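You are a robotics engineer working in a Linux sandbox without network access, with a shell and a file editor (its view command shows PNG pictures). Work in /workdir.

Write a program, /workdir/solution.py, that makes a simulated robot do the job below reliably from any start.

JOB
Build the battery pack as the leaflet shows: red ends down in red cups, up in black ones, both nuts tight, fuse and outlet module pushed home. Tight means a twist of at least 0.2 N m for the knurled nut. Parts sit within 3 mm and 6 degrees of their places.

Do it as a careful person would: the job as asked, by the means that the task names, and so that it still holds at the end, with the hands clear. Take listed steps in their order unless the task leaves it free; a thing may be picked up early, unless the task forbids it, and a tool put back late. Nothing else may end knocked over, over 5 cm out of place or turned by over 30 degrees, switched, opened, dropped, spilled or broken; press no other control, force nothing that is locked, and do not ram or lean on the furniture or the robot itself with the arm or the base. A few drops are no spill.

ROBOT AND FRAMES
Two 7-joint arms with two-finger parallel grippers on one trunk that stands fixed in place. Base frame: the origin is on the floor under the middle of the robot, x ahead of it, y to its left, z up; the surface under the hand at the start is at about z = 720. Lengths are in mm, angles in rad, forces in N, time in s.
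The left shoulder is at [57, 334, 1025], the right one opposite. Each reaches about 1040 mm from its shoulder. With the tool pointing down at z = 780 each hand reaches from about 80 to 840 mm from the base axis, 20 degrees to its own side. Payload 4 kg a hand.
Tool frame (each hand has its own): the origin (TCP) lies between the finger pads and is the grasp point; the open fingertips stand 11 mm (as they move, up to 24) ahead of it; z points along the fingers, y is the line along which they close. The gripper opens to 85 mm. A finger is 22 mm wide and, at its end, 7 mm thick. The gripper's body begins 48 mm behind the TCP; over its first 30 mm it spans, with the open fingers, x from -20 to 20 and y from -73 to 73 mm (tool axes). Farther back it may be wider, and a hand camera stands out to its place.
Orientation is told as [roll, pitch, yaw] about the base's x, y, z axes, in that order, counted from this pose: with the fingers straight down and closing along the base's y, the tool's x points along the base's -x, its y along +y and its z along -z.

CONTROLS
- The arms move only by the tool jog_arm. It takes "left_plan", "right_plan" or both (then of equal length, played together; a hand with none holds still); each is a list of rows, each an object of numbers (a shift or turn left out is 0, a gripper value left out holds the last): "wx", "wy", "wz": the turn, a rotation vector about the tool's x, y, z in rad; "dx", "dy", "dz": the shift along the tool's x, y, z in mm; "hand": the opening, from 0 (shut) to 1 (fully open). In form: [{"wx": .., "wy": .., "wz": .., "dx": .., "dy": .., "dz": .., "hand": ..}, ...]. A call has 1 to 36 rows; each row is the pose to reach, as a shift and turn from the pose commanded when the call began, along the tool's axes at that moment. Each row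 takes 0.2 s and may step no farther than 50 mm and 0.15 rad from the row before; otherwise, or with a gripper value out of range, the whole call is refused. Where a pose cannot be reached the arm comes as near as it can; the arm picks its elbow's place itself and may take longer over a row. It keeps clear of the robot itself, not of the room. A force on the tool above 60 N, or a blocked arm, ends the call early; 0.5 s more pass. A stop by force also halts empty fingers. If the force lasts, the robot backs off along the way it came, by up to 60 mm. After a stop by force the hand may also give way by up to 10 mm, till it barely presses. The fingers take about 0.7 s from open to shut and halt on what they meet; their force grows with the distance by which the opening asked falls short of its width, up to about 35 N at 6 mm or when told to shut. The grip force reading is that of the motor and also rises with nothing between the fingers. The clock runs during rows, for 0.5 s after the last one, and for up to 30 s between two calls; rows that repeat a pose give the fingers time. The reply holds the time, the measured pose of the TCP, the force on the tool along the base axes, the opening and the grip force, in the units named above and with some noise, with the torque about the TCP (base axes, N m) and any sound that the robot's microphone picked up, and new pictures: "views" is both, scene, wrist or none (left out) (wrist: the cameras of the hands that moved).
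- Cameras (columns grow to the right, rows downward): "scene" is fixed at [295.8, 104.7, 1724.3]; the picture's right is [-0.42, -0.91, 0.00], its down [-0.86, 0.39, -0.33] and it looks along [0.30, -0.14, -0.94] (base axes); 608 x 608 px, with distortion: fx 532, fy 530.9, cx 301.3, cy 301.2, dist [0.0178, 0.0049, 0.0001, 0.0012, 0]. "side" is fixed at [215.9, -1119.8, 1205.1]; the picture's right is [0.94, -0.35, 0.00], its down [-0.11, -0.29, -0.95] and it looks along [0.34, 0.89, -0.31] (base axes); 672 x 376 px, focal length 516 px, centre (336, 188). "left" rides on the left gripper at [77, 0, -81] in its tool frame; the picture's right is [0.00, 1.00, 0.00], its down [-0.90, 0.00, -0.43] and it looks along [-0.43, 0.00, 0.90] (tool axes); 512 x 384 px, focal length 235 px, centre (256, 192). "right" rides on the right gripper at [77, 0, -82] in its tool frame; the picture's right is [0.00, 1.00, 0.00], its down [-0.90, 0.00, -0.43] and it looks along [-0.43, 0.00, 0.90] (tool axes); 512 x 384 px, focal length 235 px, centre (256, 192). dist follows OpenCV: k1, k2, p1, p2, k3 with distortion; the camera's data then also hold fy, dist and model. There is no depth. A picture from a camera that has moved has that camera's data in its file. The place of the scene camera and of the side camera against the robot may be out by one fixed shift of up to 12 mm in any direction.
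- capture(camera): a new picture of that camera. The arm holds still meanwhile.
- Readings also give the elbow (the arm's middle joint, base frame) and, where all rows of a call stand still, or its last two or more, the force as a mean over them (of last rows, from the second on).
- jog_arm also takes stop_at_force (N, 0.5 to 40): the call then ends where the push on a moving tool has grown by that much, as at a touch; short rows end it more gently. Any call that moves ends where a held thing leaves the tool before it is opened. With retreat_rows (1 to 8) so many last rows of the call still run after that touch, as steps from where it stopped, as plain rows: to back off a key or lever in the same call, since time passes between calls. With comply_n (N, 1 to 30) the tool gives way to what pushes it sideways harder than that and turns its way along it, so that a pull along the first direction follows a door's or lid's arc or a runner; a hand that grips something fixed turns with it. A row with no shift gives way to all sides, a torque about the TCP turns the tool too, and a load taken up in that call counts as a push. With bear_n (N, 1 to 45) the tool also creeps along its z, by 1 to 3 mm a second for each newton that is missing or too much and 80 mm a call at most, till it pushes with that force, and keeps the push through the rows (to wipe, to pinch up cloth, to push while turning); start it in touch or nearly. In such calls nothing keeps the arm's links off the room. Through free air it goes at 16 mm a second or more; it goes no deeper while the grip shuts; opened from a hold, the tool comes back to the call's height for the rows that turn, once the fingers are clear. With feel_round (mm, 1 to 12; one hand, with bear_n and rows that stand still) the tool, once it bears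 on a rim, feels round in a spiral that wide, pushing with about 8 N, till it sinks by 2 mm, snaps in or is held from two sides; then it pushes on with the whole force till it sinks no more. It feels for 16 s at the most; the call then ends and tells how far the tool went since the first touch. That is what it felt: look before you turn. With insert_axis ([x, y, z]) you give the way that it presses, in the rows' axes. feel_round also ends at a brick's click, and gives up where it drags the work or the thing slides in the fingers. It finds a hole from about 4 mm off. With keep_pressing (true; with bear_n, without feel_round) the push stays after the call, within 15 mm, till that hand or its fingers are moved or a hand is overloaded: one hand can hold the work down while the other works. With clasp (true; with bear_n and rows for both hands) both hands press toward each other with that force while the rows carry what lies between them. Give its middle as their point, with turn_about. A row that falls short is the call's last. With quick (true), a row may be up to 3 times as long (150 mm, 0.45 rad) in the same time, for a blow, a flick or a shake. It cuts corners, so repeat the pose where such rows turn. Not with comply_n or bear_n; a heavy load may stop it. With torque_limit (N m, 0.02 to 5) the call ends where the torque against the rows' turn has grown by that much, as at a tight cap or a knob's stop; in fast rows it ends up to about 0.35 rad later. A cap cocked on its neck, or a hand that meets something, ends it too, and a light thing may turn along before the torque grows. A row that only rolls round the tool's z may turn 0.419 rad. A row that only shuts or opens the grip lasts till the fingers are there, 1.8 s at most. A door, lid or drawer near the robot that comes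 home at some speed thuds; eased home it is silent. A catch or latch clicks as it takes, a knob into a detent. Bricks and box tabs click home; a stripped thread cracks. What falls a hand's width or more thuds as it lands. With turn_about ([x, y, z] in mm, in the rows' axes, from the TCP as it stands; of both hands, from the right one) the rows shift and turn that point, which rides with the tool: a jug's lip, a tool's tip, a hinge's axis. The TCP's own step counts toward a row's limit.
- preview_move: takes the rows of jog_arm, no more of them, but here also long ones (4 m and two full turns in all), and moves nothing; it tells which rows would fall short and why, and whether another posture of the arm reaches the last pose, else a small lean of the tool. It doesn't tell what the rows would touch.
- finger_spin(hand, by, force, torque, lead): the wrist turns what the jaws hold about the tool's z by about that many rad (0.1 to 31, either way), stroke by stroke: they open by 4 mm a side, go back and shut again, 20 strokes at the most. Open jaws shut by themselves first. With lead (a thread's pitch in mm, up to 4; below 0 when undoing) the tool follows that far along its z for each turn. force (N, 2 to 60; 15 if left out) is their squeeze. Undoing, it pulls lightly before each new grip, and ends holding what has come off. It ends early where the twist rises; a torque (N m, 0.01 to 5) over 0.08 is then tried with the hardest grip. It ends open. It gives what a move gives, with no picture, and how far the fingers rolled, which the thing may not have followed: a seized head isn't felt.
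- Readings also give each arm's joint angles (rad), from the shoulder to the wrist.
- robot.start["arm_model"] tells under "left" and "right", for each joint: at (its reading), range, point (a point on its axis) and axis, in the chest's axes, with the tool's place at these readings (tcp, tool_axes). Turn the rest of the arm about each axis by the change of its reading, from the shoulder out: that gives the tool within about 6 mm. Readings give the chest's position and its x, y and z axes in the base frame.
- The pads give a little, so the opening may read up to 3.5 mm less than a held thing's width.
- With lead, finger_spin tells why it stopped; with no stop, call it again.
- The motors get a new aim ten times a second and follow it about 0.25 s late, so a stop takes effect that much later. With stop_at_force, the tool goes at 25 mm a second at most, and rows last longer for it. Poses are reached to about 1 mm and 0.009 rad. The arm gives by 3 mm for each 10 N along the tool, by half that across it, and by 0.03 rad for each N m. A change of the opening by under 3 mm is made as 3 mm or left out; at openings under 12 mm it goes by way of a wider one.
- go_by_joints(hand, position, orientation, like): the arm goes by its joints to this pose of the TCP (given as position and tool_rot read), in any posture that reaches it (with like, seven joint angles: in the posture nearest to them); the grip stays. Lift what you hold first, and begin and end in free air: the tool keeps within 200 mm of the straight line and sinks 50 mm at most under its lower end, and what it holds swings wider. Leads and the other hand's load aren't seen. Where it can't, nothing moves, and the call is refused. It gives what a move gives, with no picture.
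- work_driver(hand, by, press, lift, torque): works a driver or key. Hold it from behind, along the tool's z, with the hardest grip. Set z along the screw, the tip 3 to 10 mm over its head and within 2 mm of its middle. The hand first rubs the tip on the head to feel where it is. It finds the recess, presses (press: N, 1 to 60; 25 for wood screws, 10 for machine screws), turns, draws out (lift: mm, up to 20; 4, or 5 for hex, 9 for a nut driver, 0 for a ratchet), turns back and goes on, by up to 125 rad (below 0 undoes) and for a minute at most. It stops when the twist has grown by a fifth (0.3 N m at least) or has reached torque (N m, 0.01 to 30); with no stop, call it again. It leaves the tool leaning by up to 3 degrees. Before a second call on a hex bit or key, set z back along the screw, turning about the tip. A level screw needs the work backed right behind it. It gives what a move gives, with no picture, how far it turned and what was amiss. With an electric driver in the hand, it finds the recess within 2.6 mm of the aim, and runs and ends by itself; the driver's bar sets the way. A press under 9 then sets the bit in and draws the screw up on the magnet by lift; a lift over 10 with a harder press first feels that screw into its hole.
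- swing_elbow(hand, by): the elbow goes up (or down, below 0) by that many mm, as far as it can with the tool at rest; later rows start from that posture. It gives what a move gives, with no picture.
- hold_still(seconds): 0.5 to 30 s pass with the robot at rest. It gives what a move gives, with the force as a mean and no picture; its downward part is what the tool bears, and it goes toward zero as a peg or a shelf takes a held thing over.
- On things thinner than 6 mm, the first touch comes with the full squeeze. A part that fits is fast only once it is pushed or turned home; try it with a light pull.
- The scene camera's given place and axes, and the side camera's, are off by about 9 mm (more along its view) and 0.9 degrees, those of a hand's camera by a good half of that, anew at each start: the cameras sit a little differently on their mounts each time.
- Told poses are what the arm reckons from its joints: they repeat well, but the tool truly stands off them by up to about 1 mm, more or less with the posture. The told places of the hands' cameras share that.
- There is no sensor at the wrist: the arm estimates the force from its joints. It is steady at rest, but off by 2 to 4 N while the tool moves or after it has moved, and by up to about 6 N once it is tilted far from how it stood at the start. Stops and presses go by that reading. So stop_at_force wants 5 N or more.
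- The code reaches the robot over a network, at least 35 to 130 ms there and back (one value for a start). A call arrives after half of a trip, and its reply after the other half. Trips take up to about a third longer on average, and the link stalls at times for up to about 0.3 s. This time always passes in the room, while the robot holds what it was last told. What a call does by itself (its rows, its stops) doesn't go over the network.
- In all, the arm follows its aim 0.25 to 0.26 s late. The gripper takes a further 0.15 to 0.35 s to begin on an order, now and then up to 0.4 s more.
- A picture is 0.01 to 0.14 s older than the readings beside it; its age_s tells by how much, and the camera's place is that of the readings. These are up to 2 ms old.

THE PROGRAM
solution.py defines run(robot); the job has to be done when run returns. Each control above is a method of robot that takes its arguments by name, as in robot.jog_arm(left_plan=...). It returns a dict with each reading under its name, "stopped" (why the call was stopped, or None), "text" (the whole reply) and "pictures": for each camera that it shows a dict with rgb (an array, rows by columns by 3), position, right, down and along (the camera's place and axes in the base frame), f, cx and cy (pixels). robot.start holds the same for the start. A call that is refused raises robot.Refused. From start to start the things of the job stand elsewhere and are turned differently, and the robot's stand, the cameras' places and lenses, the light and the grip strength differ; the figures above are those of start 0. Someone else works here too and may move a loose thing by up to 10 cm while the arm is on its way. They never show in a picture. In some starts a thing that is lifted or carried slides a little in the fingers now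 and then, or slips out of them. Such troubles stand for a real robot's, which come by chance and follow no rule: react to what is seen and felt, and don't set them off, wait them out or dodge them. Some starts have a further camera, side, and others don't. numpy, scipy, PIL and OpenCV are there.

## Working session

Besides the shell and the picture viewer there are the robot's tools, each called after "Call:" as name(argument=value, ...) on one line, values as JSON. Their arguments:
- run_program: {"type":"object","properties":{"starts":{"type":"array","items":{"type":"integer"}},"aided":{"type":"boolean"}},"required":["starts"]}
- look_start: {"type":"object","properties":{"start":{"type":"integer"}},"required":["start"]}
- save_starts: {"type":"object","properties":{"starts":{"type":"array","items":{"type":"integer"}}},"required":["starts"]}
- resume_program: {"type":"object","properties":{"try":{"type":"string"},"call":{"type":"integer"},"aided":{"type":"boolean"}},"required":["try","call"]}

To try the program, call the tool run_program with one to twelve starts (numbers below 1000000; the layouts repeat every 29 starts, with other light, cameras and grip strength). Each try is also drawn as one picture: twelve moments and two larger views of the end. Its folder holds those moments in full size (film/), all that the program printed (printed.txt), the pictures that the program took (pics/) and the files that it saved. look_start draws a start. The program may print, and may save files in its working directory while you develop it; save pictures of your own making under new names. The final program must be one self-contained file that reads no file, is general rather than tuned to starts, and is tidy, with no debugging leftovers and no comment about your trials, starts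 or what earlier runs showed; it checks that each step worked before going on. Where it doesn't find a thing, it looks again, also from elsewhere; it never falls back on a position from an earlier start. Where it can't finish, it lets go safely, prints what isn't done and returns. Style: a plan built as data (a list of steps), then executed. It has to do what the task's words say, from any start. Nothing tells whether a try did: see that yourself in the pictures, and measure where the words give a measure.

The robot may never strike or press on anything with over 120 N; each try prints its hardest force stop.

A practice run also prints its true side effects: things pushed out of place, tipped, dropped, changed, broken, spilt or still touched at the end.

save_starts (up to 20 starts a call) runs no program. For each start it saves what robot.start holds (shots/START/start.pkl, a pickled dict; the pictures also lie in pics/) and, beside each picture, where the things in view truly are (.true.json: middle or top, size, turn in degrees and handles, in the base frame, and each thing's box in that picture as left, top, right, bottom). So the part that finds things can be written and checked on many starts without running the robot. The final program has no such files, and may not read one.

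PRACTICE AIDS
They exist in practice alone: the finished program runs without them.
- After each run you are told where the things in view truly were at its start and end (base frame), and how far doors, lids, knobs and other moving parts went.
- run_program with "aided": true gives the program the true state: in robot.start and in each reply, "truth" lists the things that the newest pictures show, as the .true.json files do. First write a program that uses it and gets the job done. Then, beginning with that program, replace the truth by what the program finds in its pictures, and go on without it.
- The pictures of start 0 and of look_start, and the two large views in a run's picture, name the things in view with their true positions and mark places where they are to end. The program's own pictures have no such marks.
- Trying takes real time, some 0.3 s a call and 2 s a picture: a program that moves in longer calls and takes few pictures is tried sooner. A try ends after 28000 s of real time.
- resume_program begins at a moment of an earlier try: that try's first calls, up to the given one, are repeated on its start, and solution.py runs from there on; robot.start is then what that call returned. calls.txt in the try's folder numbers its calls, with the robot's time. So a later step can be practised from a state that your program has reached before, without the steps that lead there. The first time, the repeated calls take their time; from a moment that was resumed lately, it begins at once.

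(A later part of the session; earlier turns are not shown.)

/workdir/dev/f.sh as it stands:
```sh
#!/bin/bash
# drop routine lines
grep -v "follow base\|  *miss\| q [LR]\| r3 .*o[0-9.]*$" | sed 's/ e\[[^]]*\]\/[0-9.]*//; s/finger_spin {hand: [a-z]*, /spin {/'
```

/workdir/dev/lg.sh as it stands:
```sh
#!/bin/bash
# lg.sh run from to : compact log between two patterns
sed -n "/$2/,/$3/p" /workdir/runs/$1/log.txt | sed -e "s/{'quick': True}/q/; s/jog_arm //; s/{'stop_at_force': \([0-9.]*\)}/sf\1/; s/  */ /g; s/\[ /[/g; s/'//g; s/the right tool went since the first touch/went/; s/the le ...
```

```bash
cd /workdir; grep -n "STOCK\|DROP" runs/018_start53/log.txt | cut -c1-420 | sed 's/hold\[550[^]]*\] boar\[ 670[^]]*\]//'; ls runs/018_start5*/under*; dev/lg.sh 018_start53 "STEP nut 2" "Not done" 200 | dev/f.sh | head -70
```

```text
11:STOCK missing [] hold[550 140 752] boar[ 669 -250  752] blue[ 742 -275  737] blac[ 615 -114  737] red [ 753 -130  737] cell[610  62 764] cell[754 342 764] cell[649 281 764] fuse[ 528 -178  740]/90 cell[564 395 764] cell[715 376 764] cell[601  -7 764] cell[812 253 764] cell[869 402 729]/90 slee[535 314 760] nut[512 -33 740] outl[ 847 -112  735] slee[660 347 760] nut[514 -93 740]
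18:DROP cell row 3 of 13 [749. 284. 924.]
31:STOCK missing [] hold[550 140 752] boar[ 669 -250  752] blue[ 742 -275  737] blac[ 615 -114  737] red [ 753 -130  737] cell[610  62 764] cell[649 281 764] fuse[ 528 -178  740]/90 cell[564 395 764] cell[715 376 764] cell[600  -7 764] cell[812 253 764] cell[869 402 729]/90 slee[535 314 760] nut[512 -33 740] outl[ 847 -112  735] slee[660 347 760] nut[514 -93 740] cell[752 340 764]
128:DROP cell row 5 of 14 [707. 187. 925.]
142:STOCK missing [] hold[550 140 752] boar[ 669 -250  752] blue[ 742 -275  737] blac[ 615 -114  737] red [ 753 -130  737] cell[649 281 764] fuse[ 528 -178  740]/90 cell[564 395 764] cell[812 253 764] cell[869 402 729]/90 slee[535 314 760] nut[512 -33 740] outl[ 847 -112  735] slee[660 347 760] nut[514 -93 740] cell[738 359 741]/90
191:DROP cell row 13 of 15 [738.  20. 891.]
206:STOCK missing [] hold[550 140 752] boar[ 669 -250  752] blue[ 742 -275  737] blac[ 615 -114  737] red [ 753 -130  737] fuse[ 528 -179  740]/90 cell[812 253 764] cell[869 402 729]/90 slee[535 314 760] nut[512 -33 740] outl[ 847 -112  735] slee[660 347 760] nut[514 -93 740] cell[738 359 741]/90 cell[926 -20 729]/90
358:STOCK missing [] hold[550 140 752] boar[ 669 -250  752] blue[ 742 -275  737] blac[ 615 -114  737] red [ 753 -130  737] fuse[ 528 -179  740]/90 slee[535 314 760] nut[512 -33 740] outl[ 847 -112  735] slee[660 347 760] nut[514 -93 740] cell[926 -20 729]/90
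368:STOCK missing [] hold[550 140 752] boar[ 669 -250  752] blue[ 742 -275  737] blac[ 616 -114  737] red [ 753 -130  737] fuse[ 528 -178  740]/90 slee[535 314 760] nut[512 -33 740] outl[ 847 -112  735] slee[660 347 760] nut[514 -93 740] cell[926 -20 729]/90
379:STOCK missing [] hold[550 140 752] boar[ 669 -250  752] blue[ 742 -275  737] blac[ 615 -114  737] red [ 753 -130  737] fuse[ 528 -179  740]/90 slee[535 314 760] nut[512 -33 740] outl[ 847 -112  735] slee[660 347 760] nut[514 -93 740] cell[926 -20 729]/90
390:STOCK missing [] hold[550 140 752] boar[ 669 -250  752] blue[ 742 -275  737] blac[ 615 -114  737] red [ 753 -130  737] fuse[ 528 -178  740]/90 slee[535 314 760] nut[512 -33 740] outl[ 847 -112  735] slee[660 347 760] nut[514 -93 740] cell[926 -20 729]/90
401:STOCK missing [] hold[550 140 752] boar[ 669 -250  752] blue[ 742 -275  737] blac[ 616 -114  737] red [ 753 -130  737] fuse[ 528 -178  740]/90 slee[535 314 760] nut[512 -33 740] outl[ 847 -112  735] slee[660 347 760] nut[514 -93 740] cell[927 -20 729]/90
414:STOCK missing [] hold[550 140 752] boar[ 669 -250  752] blue[ 742 -275  737] blac[ 615 -114  737] red [ 753 -130  737] fuse[ 528 -179  740]/90 slee[535 314 760] nut[512 -33 740] outl[ 847 -112  735] slee[660 347 760] nut[514 -93 740] cell[926 -20 729]/90
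421:DROP sleeve row 9 of 11 [718.  91. 910.]
434:STOCK missing [] hold[550 140 752] boar[ 669 -250  752] blue[ 742 -275  737] blac[ 615 -114  737] red [ 753 -130  737] fuse[ 528 -179  740]/90 nut[512 -33 740] outl[ 847 -112  735] slee[660 347 760] nut[514 -93 740] cell[926 -20 729]/90 slee[690 111 747]/75
477:DROP sleeve row 5 of 13 [680. 170. 911.]
492:STOCK missing [] hold[550 140 752] boar[ 669 -250  752] blue[ 742 -275  737] blac[ 615 -114  737] red [ 753 -130  737] fuse[ 528 -178  740]/90 nut[512 -33 740] outl[ 847 -112  735] nut[514 -93 740] cell[926 -20 729]/90 slee[674 241 760]
559:DROP holder row 12 of 14 [651.  13. 867.]
576:STOCK missing [] boar[ 669 -250  752] blue[ 742 -275  737] blac[ 615 -114  737] red [ 753 -130  737] fuse[ 528 -179  740]/90 nut[512 -33 740] outl[ 847 -112  735] nut[514 -93 740] cell[926 -20 729]/90 hold[647  12 749]
593:STOCK missing [] boar[ 669 -250  752] blue[ 742 -275  737] blac[ 616 -114  737] red [ 753 -130  737] fuse[ 528 -179  740]/90 nut[513 -33 740] outl[ 848 -113  735] nut[515 -93 740] cell[927 -20 729]/90 hold[640  21 749]
612:STOCK missing [] boar[ 669 -250  752] blue[ 742 -275  737] blac[ 615 -114  737] red [ 753 -130  737] fuse[ 528 -178  740]/90 nut[512 -33 740] outl[ 847 -112  735] nut[514 -93 740] cell[926 -20 729]/90 hold[627  34 749]/9
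653:DROP red link row 7 of 9 [721.  42. 858.]
669:STOCK missing [] boar[ 669 -250  752] blue[ 742 -275  737] blac[ 615 -114  737] fuse[ 528 -179  740]/90 nut[512 -33 740] outl[ 847 -112  735] nut[514 -93 740] cell[926 -20 729]/90 red [720  50 811]
709:DROP blue link row 7 of 9 [720.   6. 859.]
724:STOCK missing [] boar[ 669 -250  752] fuse[ 528 -179  740]/90 nut[512 -33 740] outl[ 847 -112  735] nut[514 -93 740] cell[926 -20 729]/90 blue[720  10 811]
743:STOCK missing [] boar[ 669 -250  752] fuse[ 528 -179  740]/90 nut[512 -33 740] outl[ 847 -112  735] nut[514 -93 740] cell[926 -20 729]/90
762:STOCK missing [] fuse[ 528 -178  740]/90 nut[513 -33 740] outl[ 847 -112  735] nut[514 -93 740] cell[926 -20 729]/90 boar[ 669 -250  752]
801:DROP nut row 2 of 10 [513. -33. 881.]
813:STOCK missing [] fuse[ 528 -179  740]/90 outl[ 847 -112  735] nut[514 -93 740] cell[926 -20 729]/90 nut[513 -32 740]
870:DROP nut row 8 of 10 [719. -68. 879.]
883:STOCK missing [] fuse[ 528 -178  740]/90 outl[ 847 -112  735] cell[926 -20 729]/90 nut[660 -82 745]/90
919:STOCK missing [] fuse[ 528 -178  740]/90 outl[ 847 -113  735] cell[927 -20 729]/90 nut[624 -21 740]
1008:STOCK missing [] fuse[ 528 -179  740]/90 outl[ 847 -113  735] cell[926 -21 729]/90
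1054:STOCK missing [] fuse[ 528 -178  740]/90 outl[ 847 -112  735] cell[926 -20 729]/90
runs/018_start52/under_holder.jpg
runs/018_start53/under_blue.jpg
runs/018_start53/under_board.jpg
runs/018_start53/under_holder.jpg
runs/018_start53/under_red.jpg
runs/018_start54/under_holder.jpg
runs/018_start56/under_holder.jpg
runs/018_start57/under_holder.jpg
STEP nut 2 t1505 call 1041
 MOVE fetch right cost 1.1 [513.6 -93.2 759.9] z [0.03 0.01 -1. ] y [0.42 -0.91 0. ] 26.0 0.2s
 v353 follow nut merit 0.68 moved [0.09 -0.12 0. ] 0.25 err [-0. -0. 0.05]
 #1045 t1511.1 sf10 R [513.1 -93.2 760.5] r4 F[0.7 0.3 1.5] o45.9
 #1046 t1512.9 R [513.1 -93.2 760.5] r1 F[0.6 0.3 1.6] o26.1
 MOVE seat right cost 0.5 [718.7 -68.1 856. ] z [0.04 0.01 -1. ] y [0.25 -0.97 0. ] None 0.0s
DROP nut row 8 of 10 [719. -68. 879.]
 > {heard: thud} 
!! nut 2: test drop
 #1056 t1529.2 swing_elbow {hand: right, by: 300} R [553.2 -284.5 947.4] F[1.4 0.1 0.4] o85.2 q7 2.9 E[276 -366 1384]
 MOVE fetch right cost 14.6 [642. -92. 757.4] z [0.76 0.42 -0.5 ] y [0.49 -0.87 0. ] 26.0 2.2s
 #1079 t1559.0 swing_elbow {hand: right, by: 300} R [642.2 -91.8 796.2] F[1.2 -2.2 1.9] o46.5 q7 0.2 E[408 -290 1258]
 v366 follow nut merit 0.52 moved [-0.44 0.28 0. ] 0.08 err [-0.04 0.01 0.01]
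 #1081 t1561.2 sf10 R [642. -91.8 757.4] r6 F[1.7 -0.6 2.3] o46.5
 #1082 t1562.6 R [641.7 -91.8 757. ] r1 F[1.8 -0.7 2.2] o26.1
 MOVE park right cost 10.6 [565.6 -19.7 759.6] z [-0.25 0.43 -0.87] y [-0.87 -0.5 0. ] None 0.6s
 #1085 t1570.1 swing_elbow {hand: right, by: 300} R [587.3 -73.3 822.5] F[-0.3 -1.2 0.8] o26.1 q7 0.6 E[348 -341 1331]
 v367 load nut merit 0.40 off [0.17 -0.12 0.05 -0.09] 
 #1089 t1575.0 R [565.7 -19.6 764.8] r1 F[1.6 0.4 -0.3] o26.1
 #1090 t1576.9 sf7.0 R [565.8 -19.2 759.8] r6 F[0.4 -0.5 0.2] o26.1
 > touch
 sink h 0.1 drift [0.1 0.4]
 #1091 t1578.4 R [565.8 -19.1 759.8] r1 F[0.8 -0.1 -0.3] o39.6
 v368 follow nut merit 0.40 moved [0.1 0.23 0. ] 0.01 err [-0.11 0. -0.08]
 MOVE fetch left cost 7.5 [559.7 -9.1 764.6] z [0. -0. -1.] y [-0.5 -0.87 -0. ] 26.0 1.0s
 v369 follow nut merit 0.00 moved [0.24 -1.84 0. ] 0.96 err [-0.01 -0. -0. ]
!! nut 2: the nut is not where it was
 #1101 t1592.8 swing_elbow {hand: left, by: 300} L [556.1 305.2 946.5] F[0.6 0.1 -0.3] o85.2 q7 3.0 E[274 351 1387]
 #1102 t1594.6 swing_elbow {hand: right, by: 300} R [600.3 -73.2 940.4] F[0.6 -0.8 1.1] o85.2 q7 1.7 E[332 -228 1329]
 MOVE fetch right cost 1.9 [623.7 -20.6 759.9] z [0.03 0. -1. ] y [0. -1. -0.] 26.0 0.2s
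 v382 follow nut merit 0.54 moved [1.05 -0.08 0. ] 0.08 err [-0. -0. -0.26]
 #1129 t1627.8 sf10 R [624.4 -20.9 759.8] r4 F[1. 0.6 -0.1] o46.5
 #1130 t1629.7 R [624.5 -20.8 759.9] r1 F[1.2 0.2 0.2] o26.1
 MOVE seat right cost 0.6 [719. -68.1 855.7] z [0.02 0.03 -1. ] y [0.86 -0.51 0. ] None 0.0s
 v383 load nut merit 0.59 off [0.37 0.27 0.17 0.05] far 0.72 [-2.12 -0.05 3.85 -0.92]
!! nut 2: the nut may have slid in the fingers
 v384 EXAM nut merit 0.30 off [0.06 0.11 0.03 -0.05] far 0.38 [-0.88 0.04 1.97 1.48]
 MOVE seat right cost 0.6 [719.9 -67.5 857.6] z [0.01 -0. -1. ] y [-0.51 -0.86 -0. ] None 0.0s
 v386 load nut merit 0.50 off [0.13 0.09 0.09 0.17] 
 v387 load nut merit 0.49 off [0.09 -0.13 0.06 0.13] 
 v388 load nut merit 0.52 off [0.1 -0.01 0.07 0.13] 
 v389 load nut merit 0.48 off [0.15 0.02 0.08 0.15] 
 v390 load nut merit 0.53 off [0.12 0.04 0.08 0.15] 
 #1156 t1654.2 sf7.0 R [720.5 -67.8 851.7] r10 F[-0.4 0.2 0.5] o25.5
 sink h -5.3 drift [0.5 -0.1]
 #1157 t1655.4 R [720.5 -67.9 851.7] r1 F[-0.1 -0.1 0.6] o40.8
 v391 bears nut True share 1.00 [0.28 0.67] [720. -67. 835.]
 GAUGE -1.00 base [720.09 11.3 732. -0. 0. -0.39]
 #1165 t1662.8 sf10 R [718.7 -67.3 846.8] r4 F[1. 0.1 0.4] o37.5
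 #1166 t1727.6 spin {by: 31, force: 15, torque: 0.33, lead: 1.0} R [719.5 -68.1 847.8] F[1. -0.4 0.7] o38.1 q7 -2.7 E[420 -169 1171]
 > {fingers rolled: 15.533, strokes: 6} 
 #1167 t1728.4 R [719.2 -67.1 847. ] r1 F[0.6 0.5 0.9] o38.1
 #1168 t1787.7 spin {by: 31, force: 15, torque: 0.33, lead: 1.0} R [719. -68.6 849.1] F[0.2 1.2 1.2] o38.1 q7 -2.7 E[419 -171 1176]
 > {fingers rolled: 12.566, strokes: 5} 
 #1169 t1788.4 R [718.4 -67. 848.6] r1 F[0.9 0.3 1.4] o38.1
 #1170 t1848.2 spin {by: 31, force: 15, torque: 0.33, lead: 1.0} R [719. -67. 850.] F[0.5 0.3 1. ] o38.1 q7 -2.8 E[420 -169 1173]
 > {fingers rolled: 12.566, strokes: 5} 
 #1171 t1849.0 R [719. -67.1 849.6] r1 F[0.6 0.6 1.8] o38.1
 #1172 t1908.4 spin {by: 31, force: 15, torque: 0.33, lead: 1.0} R [718. -67.7 849.6] F[-0.3 -0.4 1. ] o38.1 q7 -2.8 E[419 -169 1175]
 > {fingers rolled: 12.566, strokes: 5} 
 #1173 t1909.2 R [718.6 -66.9 849.7] r1 F[-0.1 -0.3 0.9] o38.1
 #1174 t1981.7 spin {by: 31, force: 15, torque: 0.33, lead: 1.0} R [719.5 -67.7 850.7] F[-0.4 -0.2 0.7] o38.1 q7 -2.8 E[422 -169 1166]
 > {fingers rolled: 15.708, strokes: 6} 
 #1175 t1982.4 R [718.9 -66.3 850.7] r1 F[-0.4 -0.2 1. ] o38.1
 #1176 t2041.9 spin {by: 31, force: 15, torque: 0.33, lead: 1.0} R [719.3 -66.7 851.2] F[-0.7 0.8 0.9] o38.1 q7 -2.8 E[420 -170 1171]
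 > {fingers rolled: 12.566, strokes: 5} 
 #1177 t2042.8 R [718.9 -66.8 851.1] r1 F[-0.4 0.6 1.3] o38.1
 #1178 t2102.4 spin {by: 31, force: 15, torque: 0.33, lead: 1.0} R [718.9 -68.6 851. ] F[-0.2 0.7 0.1] o38.1 q7 -2.8 E[421 -171 1172]
 > {fingers rolled: 12.566, strokes: 5} 
 #1179 t2103.1 R [718.8 -66.4 850.9] r1 F[-0.4 0.5 0.4] o38.1
```

View /workdir/runs/018_start53/film.png

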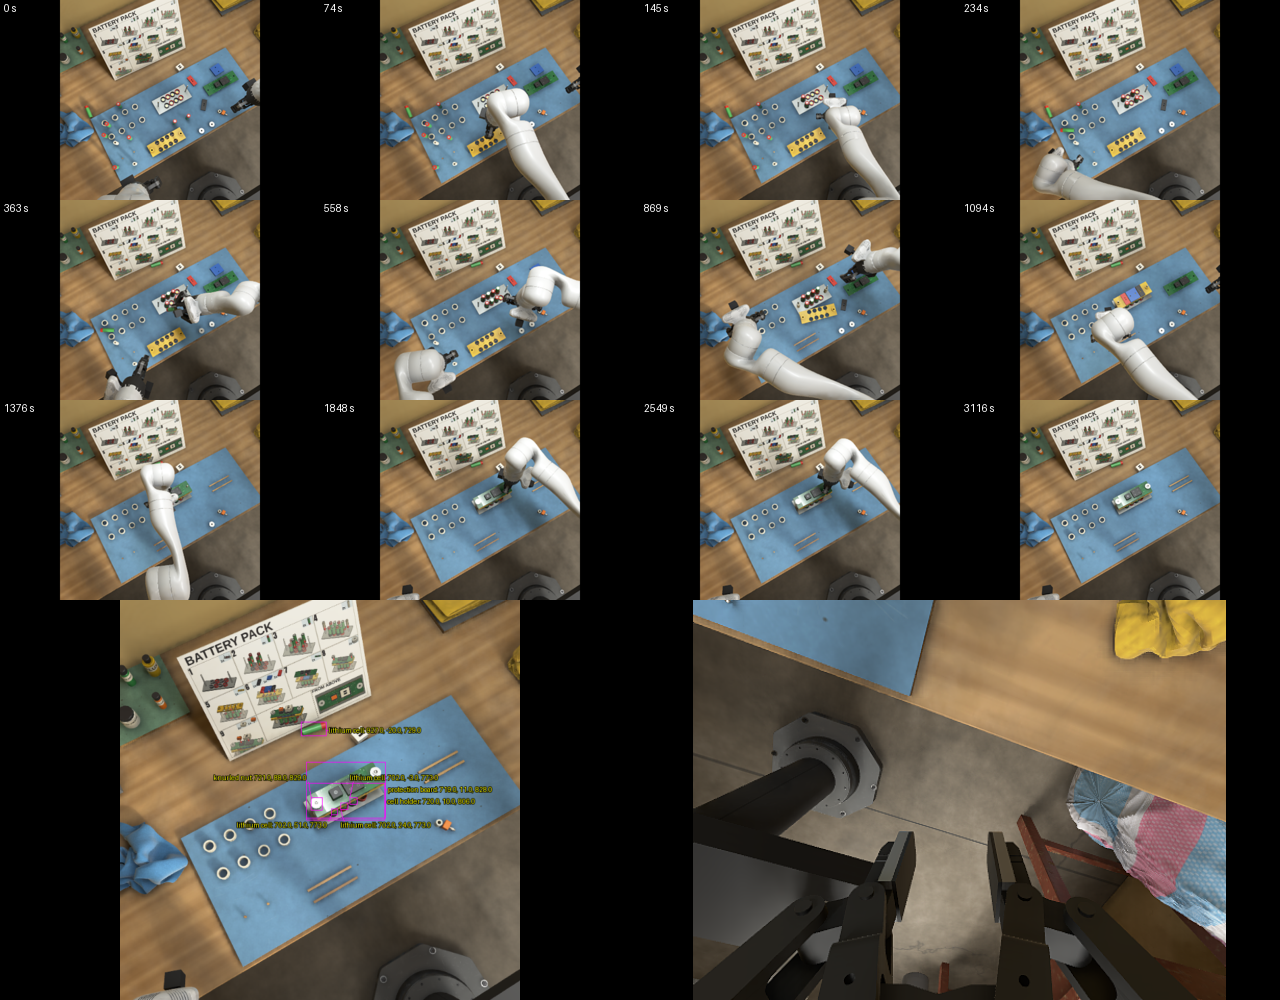

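```bash
cd /workdir; python - <<'E'
import cv2,numpy as np
def crop(k,x0=256,y0=200,w=512,h=384): 
    i=cv2.imread('runs/018_start53/g%03d.jpg'%k); return i[y0:y0+h,x0:x0+w]
ims=[crop(k) for k in (353,366,368,382,383,391)]
cv2.imwrite('v/m.jpg',np.vstack([np.hstack(ims[:3]),np.hstack(ims[3:])]))
ims=[cv2.imread('runs/018_start53/under_%s.jpg'%k) for k in ('red','blue','holder','board')]
cv2.imwrite('v/m2.jpg',np.vstack([np.hstack(ims[:2]),np.hstack(ims[2:])]))
E
```

```text
(no output)
```

View /workdir/v/m.jpg

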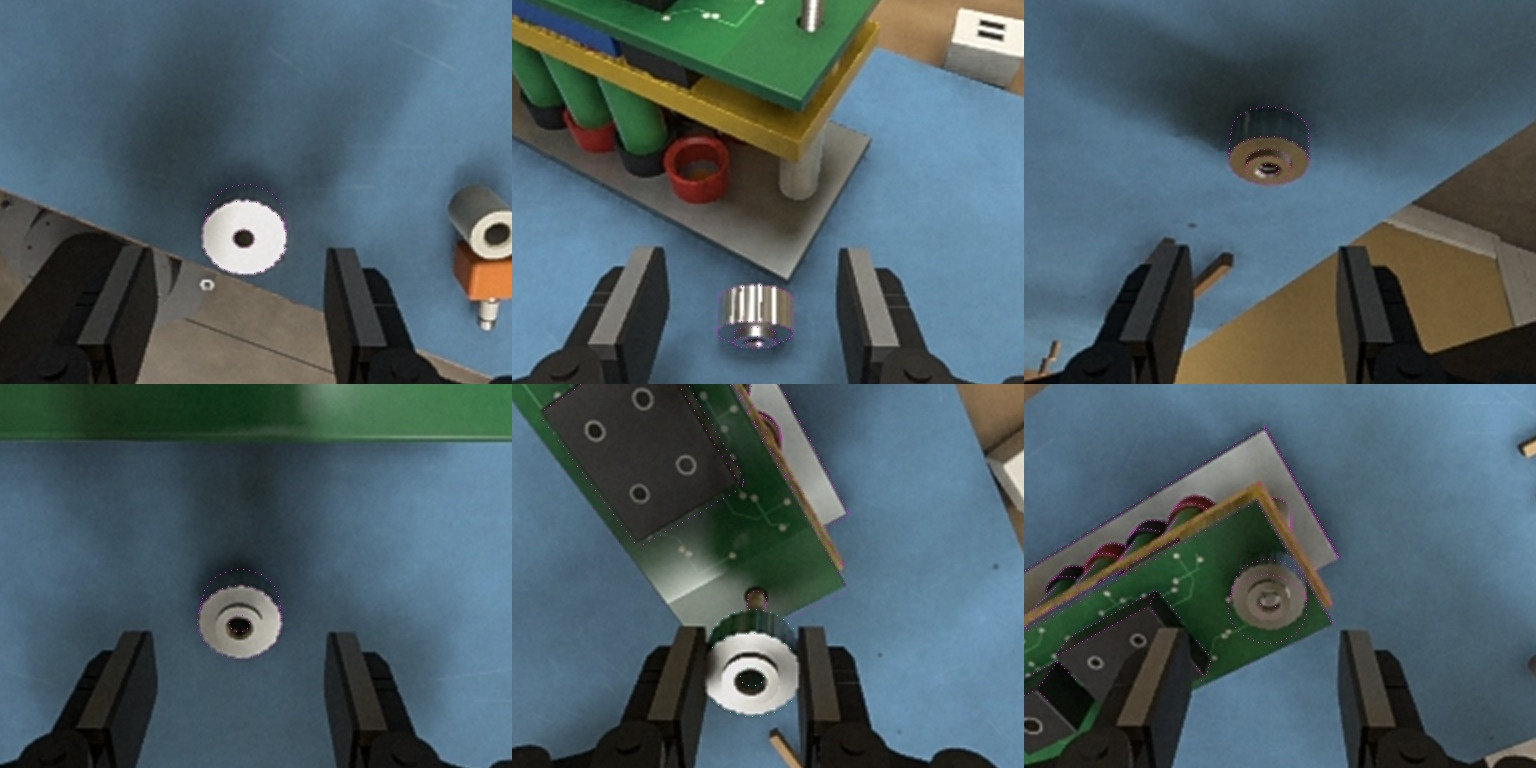

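View /workdir/v/m2.jpg

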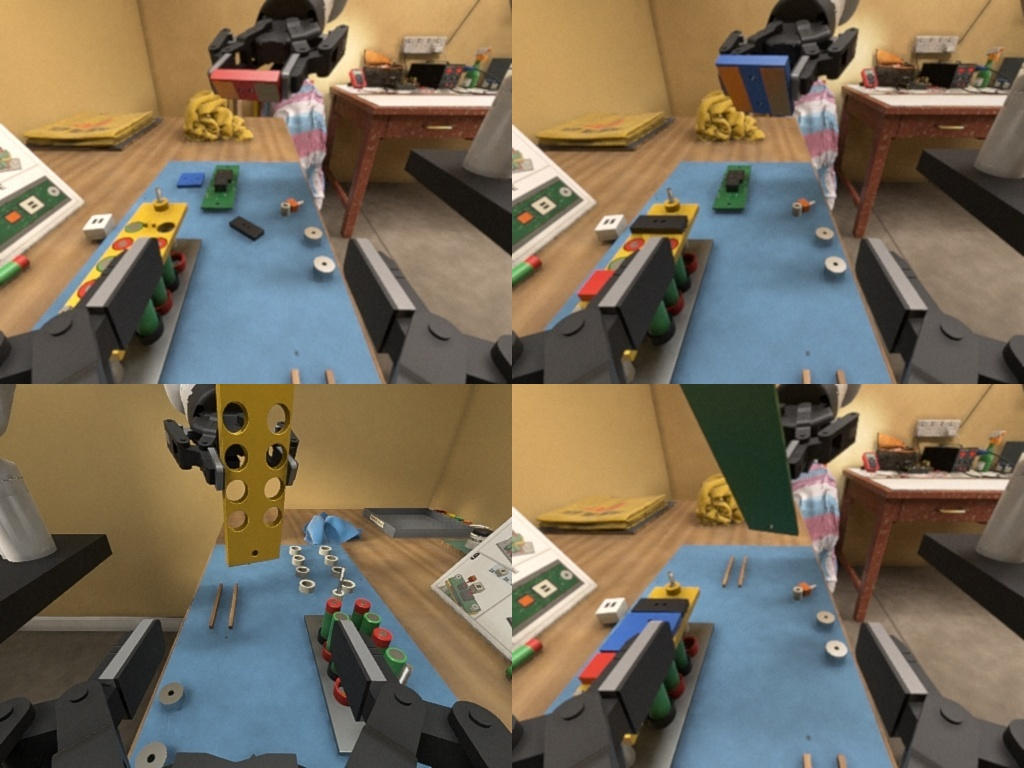

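```bash
cd /workdir; dev/lg.sh 018_start53 "STEP board" "STEP nut 1" 200 | grep -v "STOCK\| q L.* R \|swing" | head -40; dev/lg.sh 018_start53 "DROP holder" "STEP red link" 200 | grep -v "STOCK\| q L.* R \|swing" | head -50
```

```text
STEP board t1106 call 878
 MOVE fetch right cost 2.2 [669.2 -226.5 770.4] z [0. -0.28 -0.96] y [1. 0. -0.] 36.0 0.1s
 #880 t1136.0 q R [669. -227.1 797.6] r9 e[-0.2 -0.2 0. ]/0.15 F[-0.1 -0.3 -0.2] o56.1 q7 1.3 E[394 -188 1238]
 v299 follow board merit 0.49 moved [-0.13 0.01 0. ] 0.08 err [-0.25 0. -0.39]
 #882 t1137.9 sf10 R [669. -227.1 769.1] r4 e[-0.1 -0.7 -0.8]/0.15 F[0.5 0.9 1. ] o56.1
 #883 t1139.4 R [669.7 -226.9 771.5] r1 e[0.6 -0.5 1.6]/0.02 F[1.7 0.4 2.5] o24.0
 #884 t1140.6 R [669.1 -227.2 769.6] r1 e[-0. -0.8 -0.3]/0.02 F[-0.1 0.1 0.4] o44.4
!! board: the fingers did not shut on the board
 #885 t1141.7 R [668.6 -227.2 819.4] r3 e[-0.5 -0.8 -0.5]/0.02 F[0.4 0.8 -0.7] o44.4
 MOVE fetch right cost 2.4 [669.4 -227.6 770.7] z [-0. -0.21 -0.98] y [-1. 0. 0.] 36.0 0.1s
 #913 t1168.5 q R [669.2 -228.2 797.1] r8 e[-0.2 -0.2 -0.1]/0.17 F[0.8 1.2 1.6] o56.1 q7 -1.4 E[375 -102 1187]
 v312 follow board merit 0.49 moved [0.42 -0.36 0. ] 0.01 err [0.13 0.01 -0.3 ]
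 #915 t1170.4 sf10 R [669.8 -228.2 770.3] r4 e[-0. -0.3 -0.1]/0.14 F[-0.4 0.5 1.4] o56.1
 #916 t1171.7 R [669.7 -228. 770.8] r1 e[-0.1 -0.1 0.4]/0.13 F[-1.3 1.2 2.3] o24.0
 #917 t1172.8 R [669.5 -228.2 769.7] r1 e[-0.3 -0.3 -0.7]/0.16 F[-0.2 0.5 0.5] o44.4
!! board: the fingers did not shut on the board
 #918 t1174.0 R [669.5 -228.6 819.8] r3 e[-0.3 -0.7 -0.6]/0.13 F[1.1 1.5 -0.4] o44.4
 MOVE fetch right cost 2.2 [669.4 -273.1 770.4] z [0. 0.28 -0.96] y [1. -0. -0.] 36.0 0.1s
 #948 t1212.3 q R [670.4 -273.4 797.4] r8 e[1. -0.3 -0.2]/0.15 F[-0.3 0.6 0.8] o56.1 q7 1.3 E[406 -486 1207]
 v325 follow board merit 0.77 moved [0.01 0.59 0. ] 0.17 err [0.16 -0. -0.27]
 #951 t1216.6 sf10 R [669.7 -272.7 769.7] r4 e[0.2 -0.1 -0.4]/0.21 F[0.3 1.1 0.9] o56.1
 #952 t1218.5 R [669.1 -272.6 770.3] r1 e[-0.4 -0. 0.2]/0.21 F[0.9 1. 0.8] o36.0
 MOVE seat right cost 0.4 [720. -13.8 847.3] z [-0. 0.28 -0.96] y [1. 0. 0.] None 0.0s
 v327 load board merit 0.71 off [0.02 -0.01 -0.02 0.28] 
 v327 follow base merit 0.70 moved [-0.41 0.49 0. ] 0.01 err [0.32 0.01 -0.52]
 #968 t1235.7 R [719.8 -13.9 869.3] r5 e[0.2 -0.5 -0.2]/0.45 F[0.4 -0.5 0.4] o36.0
 v328 load board merit 0.71 off [0.22 -0.01 0.11 0.12] 
 miss 0.39 [0.22 -0.21 22.54 0.25 0.14 0.18]
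 #970 t1239.7 sf7.0 R [719.9 -12.7 846.7] r15 e[0.1 1.2 5.5]/0.25 F[1. 0. 5.6] o36.0
 #971 t1240.4 R [719.9 -12.7 846.7] r1 e[-0. 0. 1.]/0.00 F[1.1 -0.4 2.2] o36.0
 sink h -0.1 drift [0.1 1.2]
 #972 t1241.6 R [720. -12.1 845.8] r1 e[0.1 0.6 -0.3]/0.00 F[1.5 -0.2 1. ] o50.1
 #973 t1242.8 R [720.1 -12. 887.3] r3 e[0.2 0.7 -0.8]/0.41 F[1.1 0.4 1.2] o50.1
 v329 follow base merit 0.60 moved [-0.1 0.68 0. ] 0.17 err [0.6 0.01 -0.98]
 v329 bears board True share 0.96 [0.8 0.87] [720. 11. 829.]
RESULT board True troubles 2
STEP nut 1 t1243 call 974
DROP holder row 12 of 14 [651. 13. 867.]
!! holder: test drop
 #656 t805.5 L [650.5 13.7 916.4] r3 e[0.2 0.8 -0.1]/0.14 F[0. 1. 0.2] o84.3
 MOVE fetch right cost 5.8 [640.1 1.9 760.4] z [0.29 0.29 -0.91] y [0.87 -0.47 0.12] 59.0 0.4s
 v235 follow holder merit 0.72 moved [-0.42 0.07 0.08] 0.58 err [0. 0.01 0. ]
 #688 t848.4 sf10 R [639.6 0.5 759.9] r9 e[-0.3 -1.3 -0.6]/0.34 F[0.9 -0.1 1.2] o79.2
 #689 t850.3 R [644.1 1. 773.7] r1 e[4.2 -0.8 13.2]/0.74 F[-0.1 -1.5 7.4] o33.6
 > stopped in row 1 (right hand): the held thing left the tool {} 
 #690 t852.0 R [644.5 0.6 773.8] r1 e[4.6 -1.2 13.3]/0.77 F[-0.4 0.3 1.7] o67.5
!! holder: the fingers did not shut on the holder
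 #691 t853.2 R [641.3 0.8 818.2] r3 e[1.4 -1. 7.7]/0.77 F[1. 0.2 1. ] o67.2
 MOVE fetch right cost 5.3 [629.7 8.2 758.6] z [0.3 0.27 -0.91] y [0.82 -0.57 0.1 ] 59.0 0.6s
 v248 follow holder merit 0.68 moved [-0.71 0.43 0.13] 0.40 err [-0. 0.02 0. ]
 #720 t888.6 sf10 R [628.9 9. 758.3] r4 e[-0.3 0.4 -0.5]/0.26 F[0.9 0.3 2. ] o79.2
 #721 t890.5 R [630.7 8.6 764.1] r1 e[1.5 0. 5.3]/0.31 F[-1.4 -1.5 10. ] o60.9
 MOVE seat right cost 0.4 [720. -5.4 824.3] z [0. 0.34 -0.94] y [1. -0. -0.] None 0.0s
 #723 t891.9 q R [628.3 8.9 818.2] r8 e[-21.6 14.3 -59.9]/35.01 F[-0.6 0.4 1.2] o9.6 q7 0.3 E[358 -234 1306]
 > stopped in row 3 (right hand): the held thing left the tool {} 
!! holder: the part slipped out of the fingers
 #724 t893.1 R [627.6 8.8 868.4] r3 e[-0.7 -0.1 0.2]/0.11 F[0.3 1. 2.1] o0.0
 MOVE fetch left cost 4.8 [624. 30.7 759.8] z [0.21 0.15 -0.97] y [0.94 -0.3 0.15] 59.0 0.1s
 v261 follow holder merit 0.71 moved [0.82 -0.11 -0.16] 0.31 err [-0. -0.02 -0. ]
 #754 t932.9 sf10 L [624.2 30.7 759.5] r5 e[-0.5 0.2 -0.1]/0.36 F[0.5 0.1 1.2] o79.2
 #755 t934.9 L [624.7 30.7 759.7] r1 e[-0. 0.2 0.1]/0.36 F[-0.2 0.2 0.1] o59.1
 MOVE seat left cost 0.5 [719.8 13.7 820.2] z [-0. -0.2 -0.98] y [-1. 0. 0.] None 0.0s
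 #757 t939.5 q L [649.9 14.5 873.6] r19 e[0.1 0.8 -0.4]/0.31 F[0.5 0.5 -0.7] o59.1 q7 1.0 E[404 256 1256]
 v262 load holder merit 0.52 off [0.31 0.1 0.08 -0.16] 
 v262 follow base merit 0.60 moved [0.53 -0.27 0. ] 0.05 err [0.19 0.02 -0.4 ]
 #760 t943.0 L [720.8 13.3 863. ] r5 e[0.3 -0.6 0.5]/0.39 F[0.6 0.3 -0.3] o59.1
 v263 load holder merit 0.51 off [0.28 0.12 0.11 -0.15] 
 miss 1.15 [0.31 -0.6 43.23 0.09 -0.2 -0.32]
 #762 t944.7 L [720.5 13.7 862.5] r3 e[0. -0.2 -0.1]/0.28 F[1.3 0.6 0.7] o59.1
 v264 load holder merit 0.52 off [0.28 0.1 0.09 -0.13] 
 miss 0.49 [0.04 -0.2 42.75 0.02 -0.19 0.17]
 #764 t949.7 sf7.0 L [720.6 13.5 819.6] r19 e[0.1 -0.2 5.4]/0.11 F[-0.9 0.3 7. ] o59.1
 #765 t950.4 L [720.6 13.6 819.5] r1 e[-0. 0.1 0.9]/0.11 F[0.2 -0.1 3. ] o59.1
 sink h -0.2 drift [0.1 -0.1]
 #766 t951.6 L [720.5 13.7 818.4] r1 e[-0.1 0.2 -0.6]/0.13 F[0.4 0.3 0. ] o73.5
 #767 t952.7 L [720.5 13.8 861.1] r3 e[-0.1 0.3 0.1]/0.07 F[0.9 -0.5 0. ] o73.5
 v265 follow base merit 0.49 moved [0.11 0.01 0. ] 0.01 err [0.1 0. -0.2]
 v265 bears holder True share 0.94 [0.69 0.76] [721. 10. 809.]
RESULT holder True troubles 3
STEP red link t953 call 768
```

```bash
cd /workdir; cat src/35_search.py; cat dev/t38.py dev/t30.py
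```

```text
TUMBLES = 40000


def traces_of(thing, views, others=None, count=5):
    """The thing's traces in the views that show it best."""
    middle = thing.middle
    views = sorted((v for v in views if (middle - v.frame[:3, 3]) @ v.frame[:3, 2] > 20),
                   key=lambda v: norm(middle - v.frame[:3, 3]) * (1 if v.shows(v.project(middle[None]))[0] else 3))
    traces = []
    for view in views:
        trace = Trace(view, thing, others)
        if len(trace.rows) >= 12 and trace.share > 0.1:
            traces.append(trace)
        if len(traces) == count:
            break
    return traces


def climb(thing, traces, trials):
    """Applies that one of some motions which the traces rate highest."""
    thing.pose = trials[sum(trace.weight * trace.rate(trials) for trace in traces).argmax()] @ thing.pose


def merit(scores):
    """One figure for edge and colour agreement."""
    return float(scores[0] * (0.4 + 0.6 * scores[1]))


class Volume:
    """A block of space in voxels: how well each agrees with each colour, over all views that show it.

    Pixels that the `known` solids account for count less. `floor` gives the height of the floor under points.
    """

    def __init__(self, views, low, high, step, known=(), floor=None):
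        spans = [np.arange(a, b + 1e-6, step) for a, b in zip(low, high)]
        self.low, self.step, self.size = np.array(low, float), step, np.array([len(span) for span in spans])
        self.values = np.zeros((len(COLOURS), self.size.prod()), np.uint8)
        backdrops = [view.backdrop(known) for view in views]
        for cells in batches(np.arange(self.size.prod()), 50000):
            points = self.points(cells).astype(np.float32)
            if floor:
                mat, wood = self.mean(views, backdrops, points, [COLOURS.index("mat"), COLOURS.index("wood")])
                filled = mat + wood * (floor(points) == TABLE_HEIGHT) < 0.85 * 255
                cells, points = cells[filled], points[filled]
            self.values[1:, cells] = self.mean(views, backdrops, points, range(1, len(COLOURS))) + 0.5

    def points(self, cells):
        return self.low + self.step * np.transpose(np.unravel_index(cells, self.size))

    @staticmethod
    def mean(views, backdrops, points, colours):
        total, weights = np.zeros((len(colours), len(points)), np.float32), np.full(len(points), 0.3, np.float32)
        for view, (depth, explained) in zip(views, backdrops):
            into = inv(view.frame).astype(np.float32)
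            local = points @ into[:3, :3].T + into[:3, 3]
            pixels = local[:, :2] * (view.focal / np.maximum(local[:, 2:], 5)) + view.centre.astype(np.float32)
            seen = np.flatnonzero(sample(depth, pixels, cv2.INTER_NEAREST) > np.abs(local[:, 2]))
            local, (column, row) = local[seen], pixels[seen].round().astype(int).T
            weight, old = np.minimum(300 ** 2 / np.einsum("ij,ij->i", local, local), 1.5), explained[row, column]
            weights[seen] += weight * (1 - 0.6 * old)
            agrees = view.colours.reshape(len(COLOURS), -1)[np.ix_(colours, row * view.size[0] + column)]
            total[:, seen] += weight * (1 - 0.9 * old) * agrees
        return total / weights

    def at(self, points, colours):
        """The agreement with some colours at some points, from 0 to 1."""
        cells = ((points - self.low) * np.float32(1 / self.step) + 0.5).astype(np.int32).clip(0, self.size - 1)
        return self.values[colours, cells @ [self.size[1:].prod(), self.size[2], 1]] / np.float32(255)

    def lookup(self, seeds, offsets, colours):
        """Mean agreement with the colours at some offsets from each of the seed points."""
        return np.concatenate([self.at(some[:, None] + offsets, colours).mean(1) for some in batches(seeds, 5000)])

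    def guesses(self, shape, places, floor=None):
        """Likely poses of a shape, in groups for up to so many places. `floor` gives the height under points."""
        main, stride = shape.main_colour, 2 if shape.radius > 60 else 1
        coloured = np.flatnonzero(ndimage.maximum_filter(self.values[main].reshape(self.size), 3) > 0.3 * 255)
        coloured = coloured[(np.array(np.unravel_index(coloured, self.size))[:2] % stride == 0).all(0)]
        found = []
        for rest in shape.rests:
            lying = shape.resting(rest, 0, 0, 0, 0)
            skin = carried(lying, shape.skin)
            core = np.random.default_rng(0).permutation(np.flatnonzero(skin[:, 5] > -0.5))[:int(30 + shape.radius)]
            anchor, colours = skin[core, :3].mean(0), shape.skin_colour[core]
            inner = skin[core, :3] - 1.5 * skin[core, 3:] - anchor
            outer = halo(apply(lying, shape.hull), 1.5 + 1.5 * self.step, anchor[2]) - anchor
            points = self.points(coloured)
            if floor:
                rises = floor(points) + anchor[2] - points[:, 2]
                points = (points + np.outer(rises, Z))[np.abs(rises) <= self.step / 2]
            for yaw in shape.yaws(rest, np.clip(np.degrees(stride * self.step / shape.radius), 1.5, 15)):
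                spin = turn(Z, yaw)
                best = np.argsort(-self.lookup(points, apply(spin, inner[:14]), colours[:14]))[:50 * places]
                scores = (self.lookup(points[best], apply(spin, inner), colours)
                          - 0.7 * self.lookup(points[best], apply(spin, outer), main))
                start = spin @ pose(-anchor) @ lying
                found += [(score, point, start) for score, point in zip(scores, points[best]) if score > 0.1]
        return distinct(shape, found, places)

    def rate(self, shape, middles, axes):
        """How well each pose of a shape has its colours on its upper side, and lacks the main one round about."""
        skin, outward = (np.einsum("nij,mj->nmi", axes, rows, optimize=True)
                         for rows in (shape.skin[shape.probes, :3] - shape.middle, shape.skin[shape.probes, 3:]))
        skin += middles[:, None]
        upper, sideways = outward[..., 2] > -0.5, np.abs(outward[..., 2]) < 0.7
        inner = self.at(skin - 1.5 * outward, shape.skin_colour[shape.probes]) * upper
        outer = self.at(skin + (1.5 + 1.5 * self.step) * outward, shape.main_colour) * sideways
        return inner.sum(1) / (upper.sum(1) + 1) - 0.7 * outer.sum(1) / (sideways.sum(1) + 1)

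    def tumbled(self, shape, places):
        """Likely poses of a shape in any attitude, in groups as before: the best of many at random, each made better."""
        rng, seeds = np.random.default_rng(0), np.flatnonzero(self.values[shape.main_colour] > 0.35 * 255)
        if not len(seeds):
            return []
        rests = np.array(shape.rests)[rng.integers(len(shape.rests), size=TUMBLES), :3, :3]
        spins = Rotation.from_rotvec(np.outer(rng.uniform(0, 2 * np.pi, TUMBLES), Z)).as_matrix()
        tips = Rotation.from_rotvec(rng.normal(size=(TUMBLES, 3)) * rng.uniform(0, 0.7, (TUMBLES, 1))).as_matrix()
        axes, anchors = tips @ spins @ rests, rng.choice(shape.skin[shape.skin_colour == shape.main_colour], TUMBLES)
        anchors = np.einsum("nij,nj->ni", axes, anchors[:, :3] - 1.5 * anchors[:, 3:] - shape.middle)
        middles = self.points(rng.choice(seeds, TUMBLES)) - anchors
        best = np.argsort(-np.concatenate([self.rate(shape, middles[i], axes[i]) for i in batches(np.arange(TUMBLES), 5000)]))
        kinds = np.c_[middles[best] // max(12, shape.radius / 3), (2 * axes[best, 2]).round()]
        best = best[np.sort(np.unique(kinds, axis=0, return_index=True)[1])[:300]]
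        middles, axes, scores = middles[best], axes[best], np.zeros(len(best))
        for scale in np.geomspace(6, 1, 120):
            shifts, turns = scale * rng.normal(size=(2, len(best), 3)) * (rng.random((2, len(best), 1)) < 0.7)
            trials = middles + shifts, Rotation.from_rotvec(turns / shape.radius).as_matrix() @ axes
            new = self.rate(shape, *trials)
            better = new > scores
            middles[better], axes[better], scores[better] = trials[0][better], trials[1][better], new[better]
        found = [(score, middle, pose(axes=attitude) @ pose(-shape.middle))
                 for score, middle, attitude in zip(scores, middles, axes) if score > 0.1]
        turns = [pose(axes=axes) for axes in Rotation.random(40, rng).as_matrix() if shape.radius < 30]
        return [group[:8] + [group[0] @ about(shape.middle, way) for way in turns] for group in distinct(shape, found, places)]


def halo(points, margin, height):
    """Points round the outline that some points have from above, `margin` outside it."""
    rays = circle(1, 0, 2 * np.pi / 24)[:, :3]
    outline = np.vstack([points[(points @ ray).argmax()] + margin * ray for ray in rays])
    outline = np.vstack([outline, outline[:1]])
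    run = np.r_[0, np.cumsum(norm(np.diff(outline[:, :2], axis=0), axis=1))]
    at = spaced(0, run[-1], run[-1] / 32)
    return np.c_[np.interp(at, run, outline[:, 0]), np.interp(at, run, outline[:, 1]), 0 * at + height]


def mismatch(shape, A, B):
    """The angle between two orientations of a shape, leaving out the turns that its symmetry hides."""
    if shape.fold == ROUND:
        return angle(A[:3, 2], B[:3, 2])
    relative = A[:3, :3].T @ B[:3, :3]
    trace = max(np.trace(relative), relative[2, 2] - relative[0, 0] - relative[1, 1] if shape.fold == 2 else -1)
    return float(np.degrees(np.arccos(np.clip((trace - 1) / 2, -1, 1))))


def distinct(shape, found, places, ways=4):
    """Sorts scored guesses into places, and keeps for each the best few turns of each way of lying."""
    groups, apart = [], max(14.0, 0.6 * np.sort(shape.high - shape.low)[1])
    for score, point, start in sorted(found, key=lambda guess: -guess[0])[:8000]:
        group = next((g for g in groups if abs(g[1][0] - point[0]) < apart and abs(g[1][1] - point[1]) < apart), None)
        if group is None and len(groups) < places:
            groups.append((score, point, [pose(point) @ start]))
        elif group and score > 0.5 * group[0]:
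            alike = [other for other in group[2] if other[2, :3] @ start[2, :3] > 0.9]
            if len(alike) < ways and all(mismatch(shape, start, other) > 35 for other in alike):
                group[2].append(pose(point) @ start)
    return [poses for _, _, poses in groups]
from t30 import *
run,k0=sys.argv[1],int(sys.argv[2]); n=int(sys.argv[3]) if len(sys.argv)>3 else 12
V=views_of(run,range(k0,k0+n)); S=scene_of(V[0].state)
S0=Scene(); S0.take_in(views_of(run,range(1,13)),[]); S.first_views,S.first_solids,S.fixtures=S0.first_views,S0.first_solids,S0.fixtures
S.fixtures=[f._replace(colour='wood') if abs(f.half[2]-3.75)<.01 else f for f in S.fixtures]
for v in V: v.cover_hand()
import lib
_fit=lib.fit
def fit(thing,views,others,flat):
    p=thing.middle; z=thing.pose[:3,2]; m=_fit(thing,views,others,flat)
    if thing.shape.name in sys.argv[4:] and m>.5: print('fit',thing.shape.name,flat,p.round(),z.round(2),'->',thing.middle.round(1),thing.pose[:3,2].round(2),'%.2f'%m, 'vol %.2f'%VOL[0].rate(thing.shape,thing.middle[None],thing.pose[None,:3,:3])[0] if VOL else '','all %.2f'%merit(agreement(traces_of(thing,views,others,12))),len(traces_of(thing,views,others,12)))
    return m
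lib.fit=fit
VOL=[]
_v=Scene.volume
def vv(*a):
    VOL[:]=[_v(*a)]; return VOL[0]
Scene.volume=vv
for cls,name in ((Volume,'__init__'),(Volume,'guesses'),(Volume,'tumbled'),(Scene,'detect'),(Scene,'review')):
    def w(old,name):
        def f(*a,**k):
            t=time.process_time(); r=old(*a,**k); print('  ',name,'%.1fs'%(time.process_time()-t)); return r
        return f
    setattr(cls,name,w(getattr(cls,name),name))
t=time.process_time(); S.take_in(V,[]); print('cpu %.0f'%(time.process_time()-t),[s.name for s in S.missing(PARTS)],[(t.shape.name,t.middle.round(),t.pose[:3,2].round(2)) for t in S.loose])
from lib import *
import resource
def items(f):
    out=[]
    with open(f,'rb') as h:
        while True:
            try: out.append(pickle.load(h))
            except EOFError: return out
def views_of(run, ks, mounts=None):
    M={}; V=[]
    for e in items((run if run[0]=='/' else '/workdir/runs/'+run)+'/views.pkl'):
        if e['k'] not in ks: continue
        p=dict(e['pic']); p['rgb']=cv2.imdecode(p['rgb'],1); h=e['arm']
        if h not in M:
            M[h]=Mount(inv(e['tool'])@campose(p))
            if e['state']: a=e['state']['arms'][h=='right']; M[h].pose,M[h].gain=a['mount'],a['gain']
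        v=View(p,M[h],e['tool'],e['opening']); v.rgb=p['rgb']; v.k=e['k']; v.state=e['state']; V.append(v)
    return V
SH={s.name:s for s in PARTS}
def scene_of(d):
    S=Scene()
    def th(e):
        t = Thing(SH[e[0]], e[1]); t.askew, t.gripped, t.seat = e[2:]; return t
    S.mat = Thing(MAT, d['mat']); S.fixtures = [Solid(*f) for f in d['fixtures']]; S.things = [th(e) for e in d['things']]; S.pack = [S.things[i] for i in d['pack']]; return S
if __name__=='__main__':
    for s in eval(sys.argv[1]):
        V=views_of('013_start%d'%s,range(1,13)); t=time.process_time(); t1=time.time(); S=Scene(); S.take_in(V,[])
        print(s,'cpu %.0f wall %.0f'%(time.process_time()-t,time.time()-t1),'MB',resource.getrusage(0).ru_maxrss//1024,[x.name for x in S.missing(PARTS)],[(t.shape.name,t.middle.round()) for t in S.things if t.shape in (FUSE,OUTLET)],flush=True)
```

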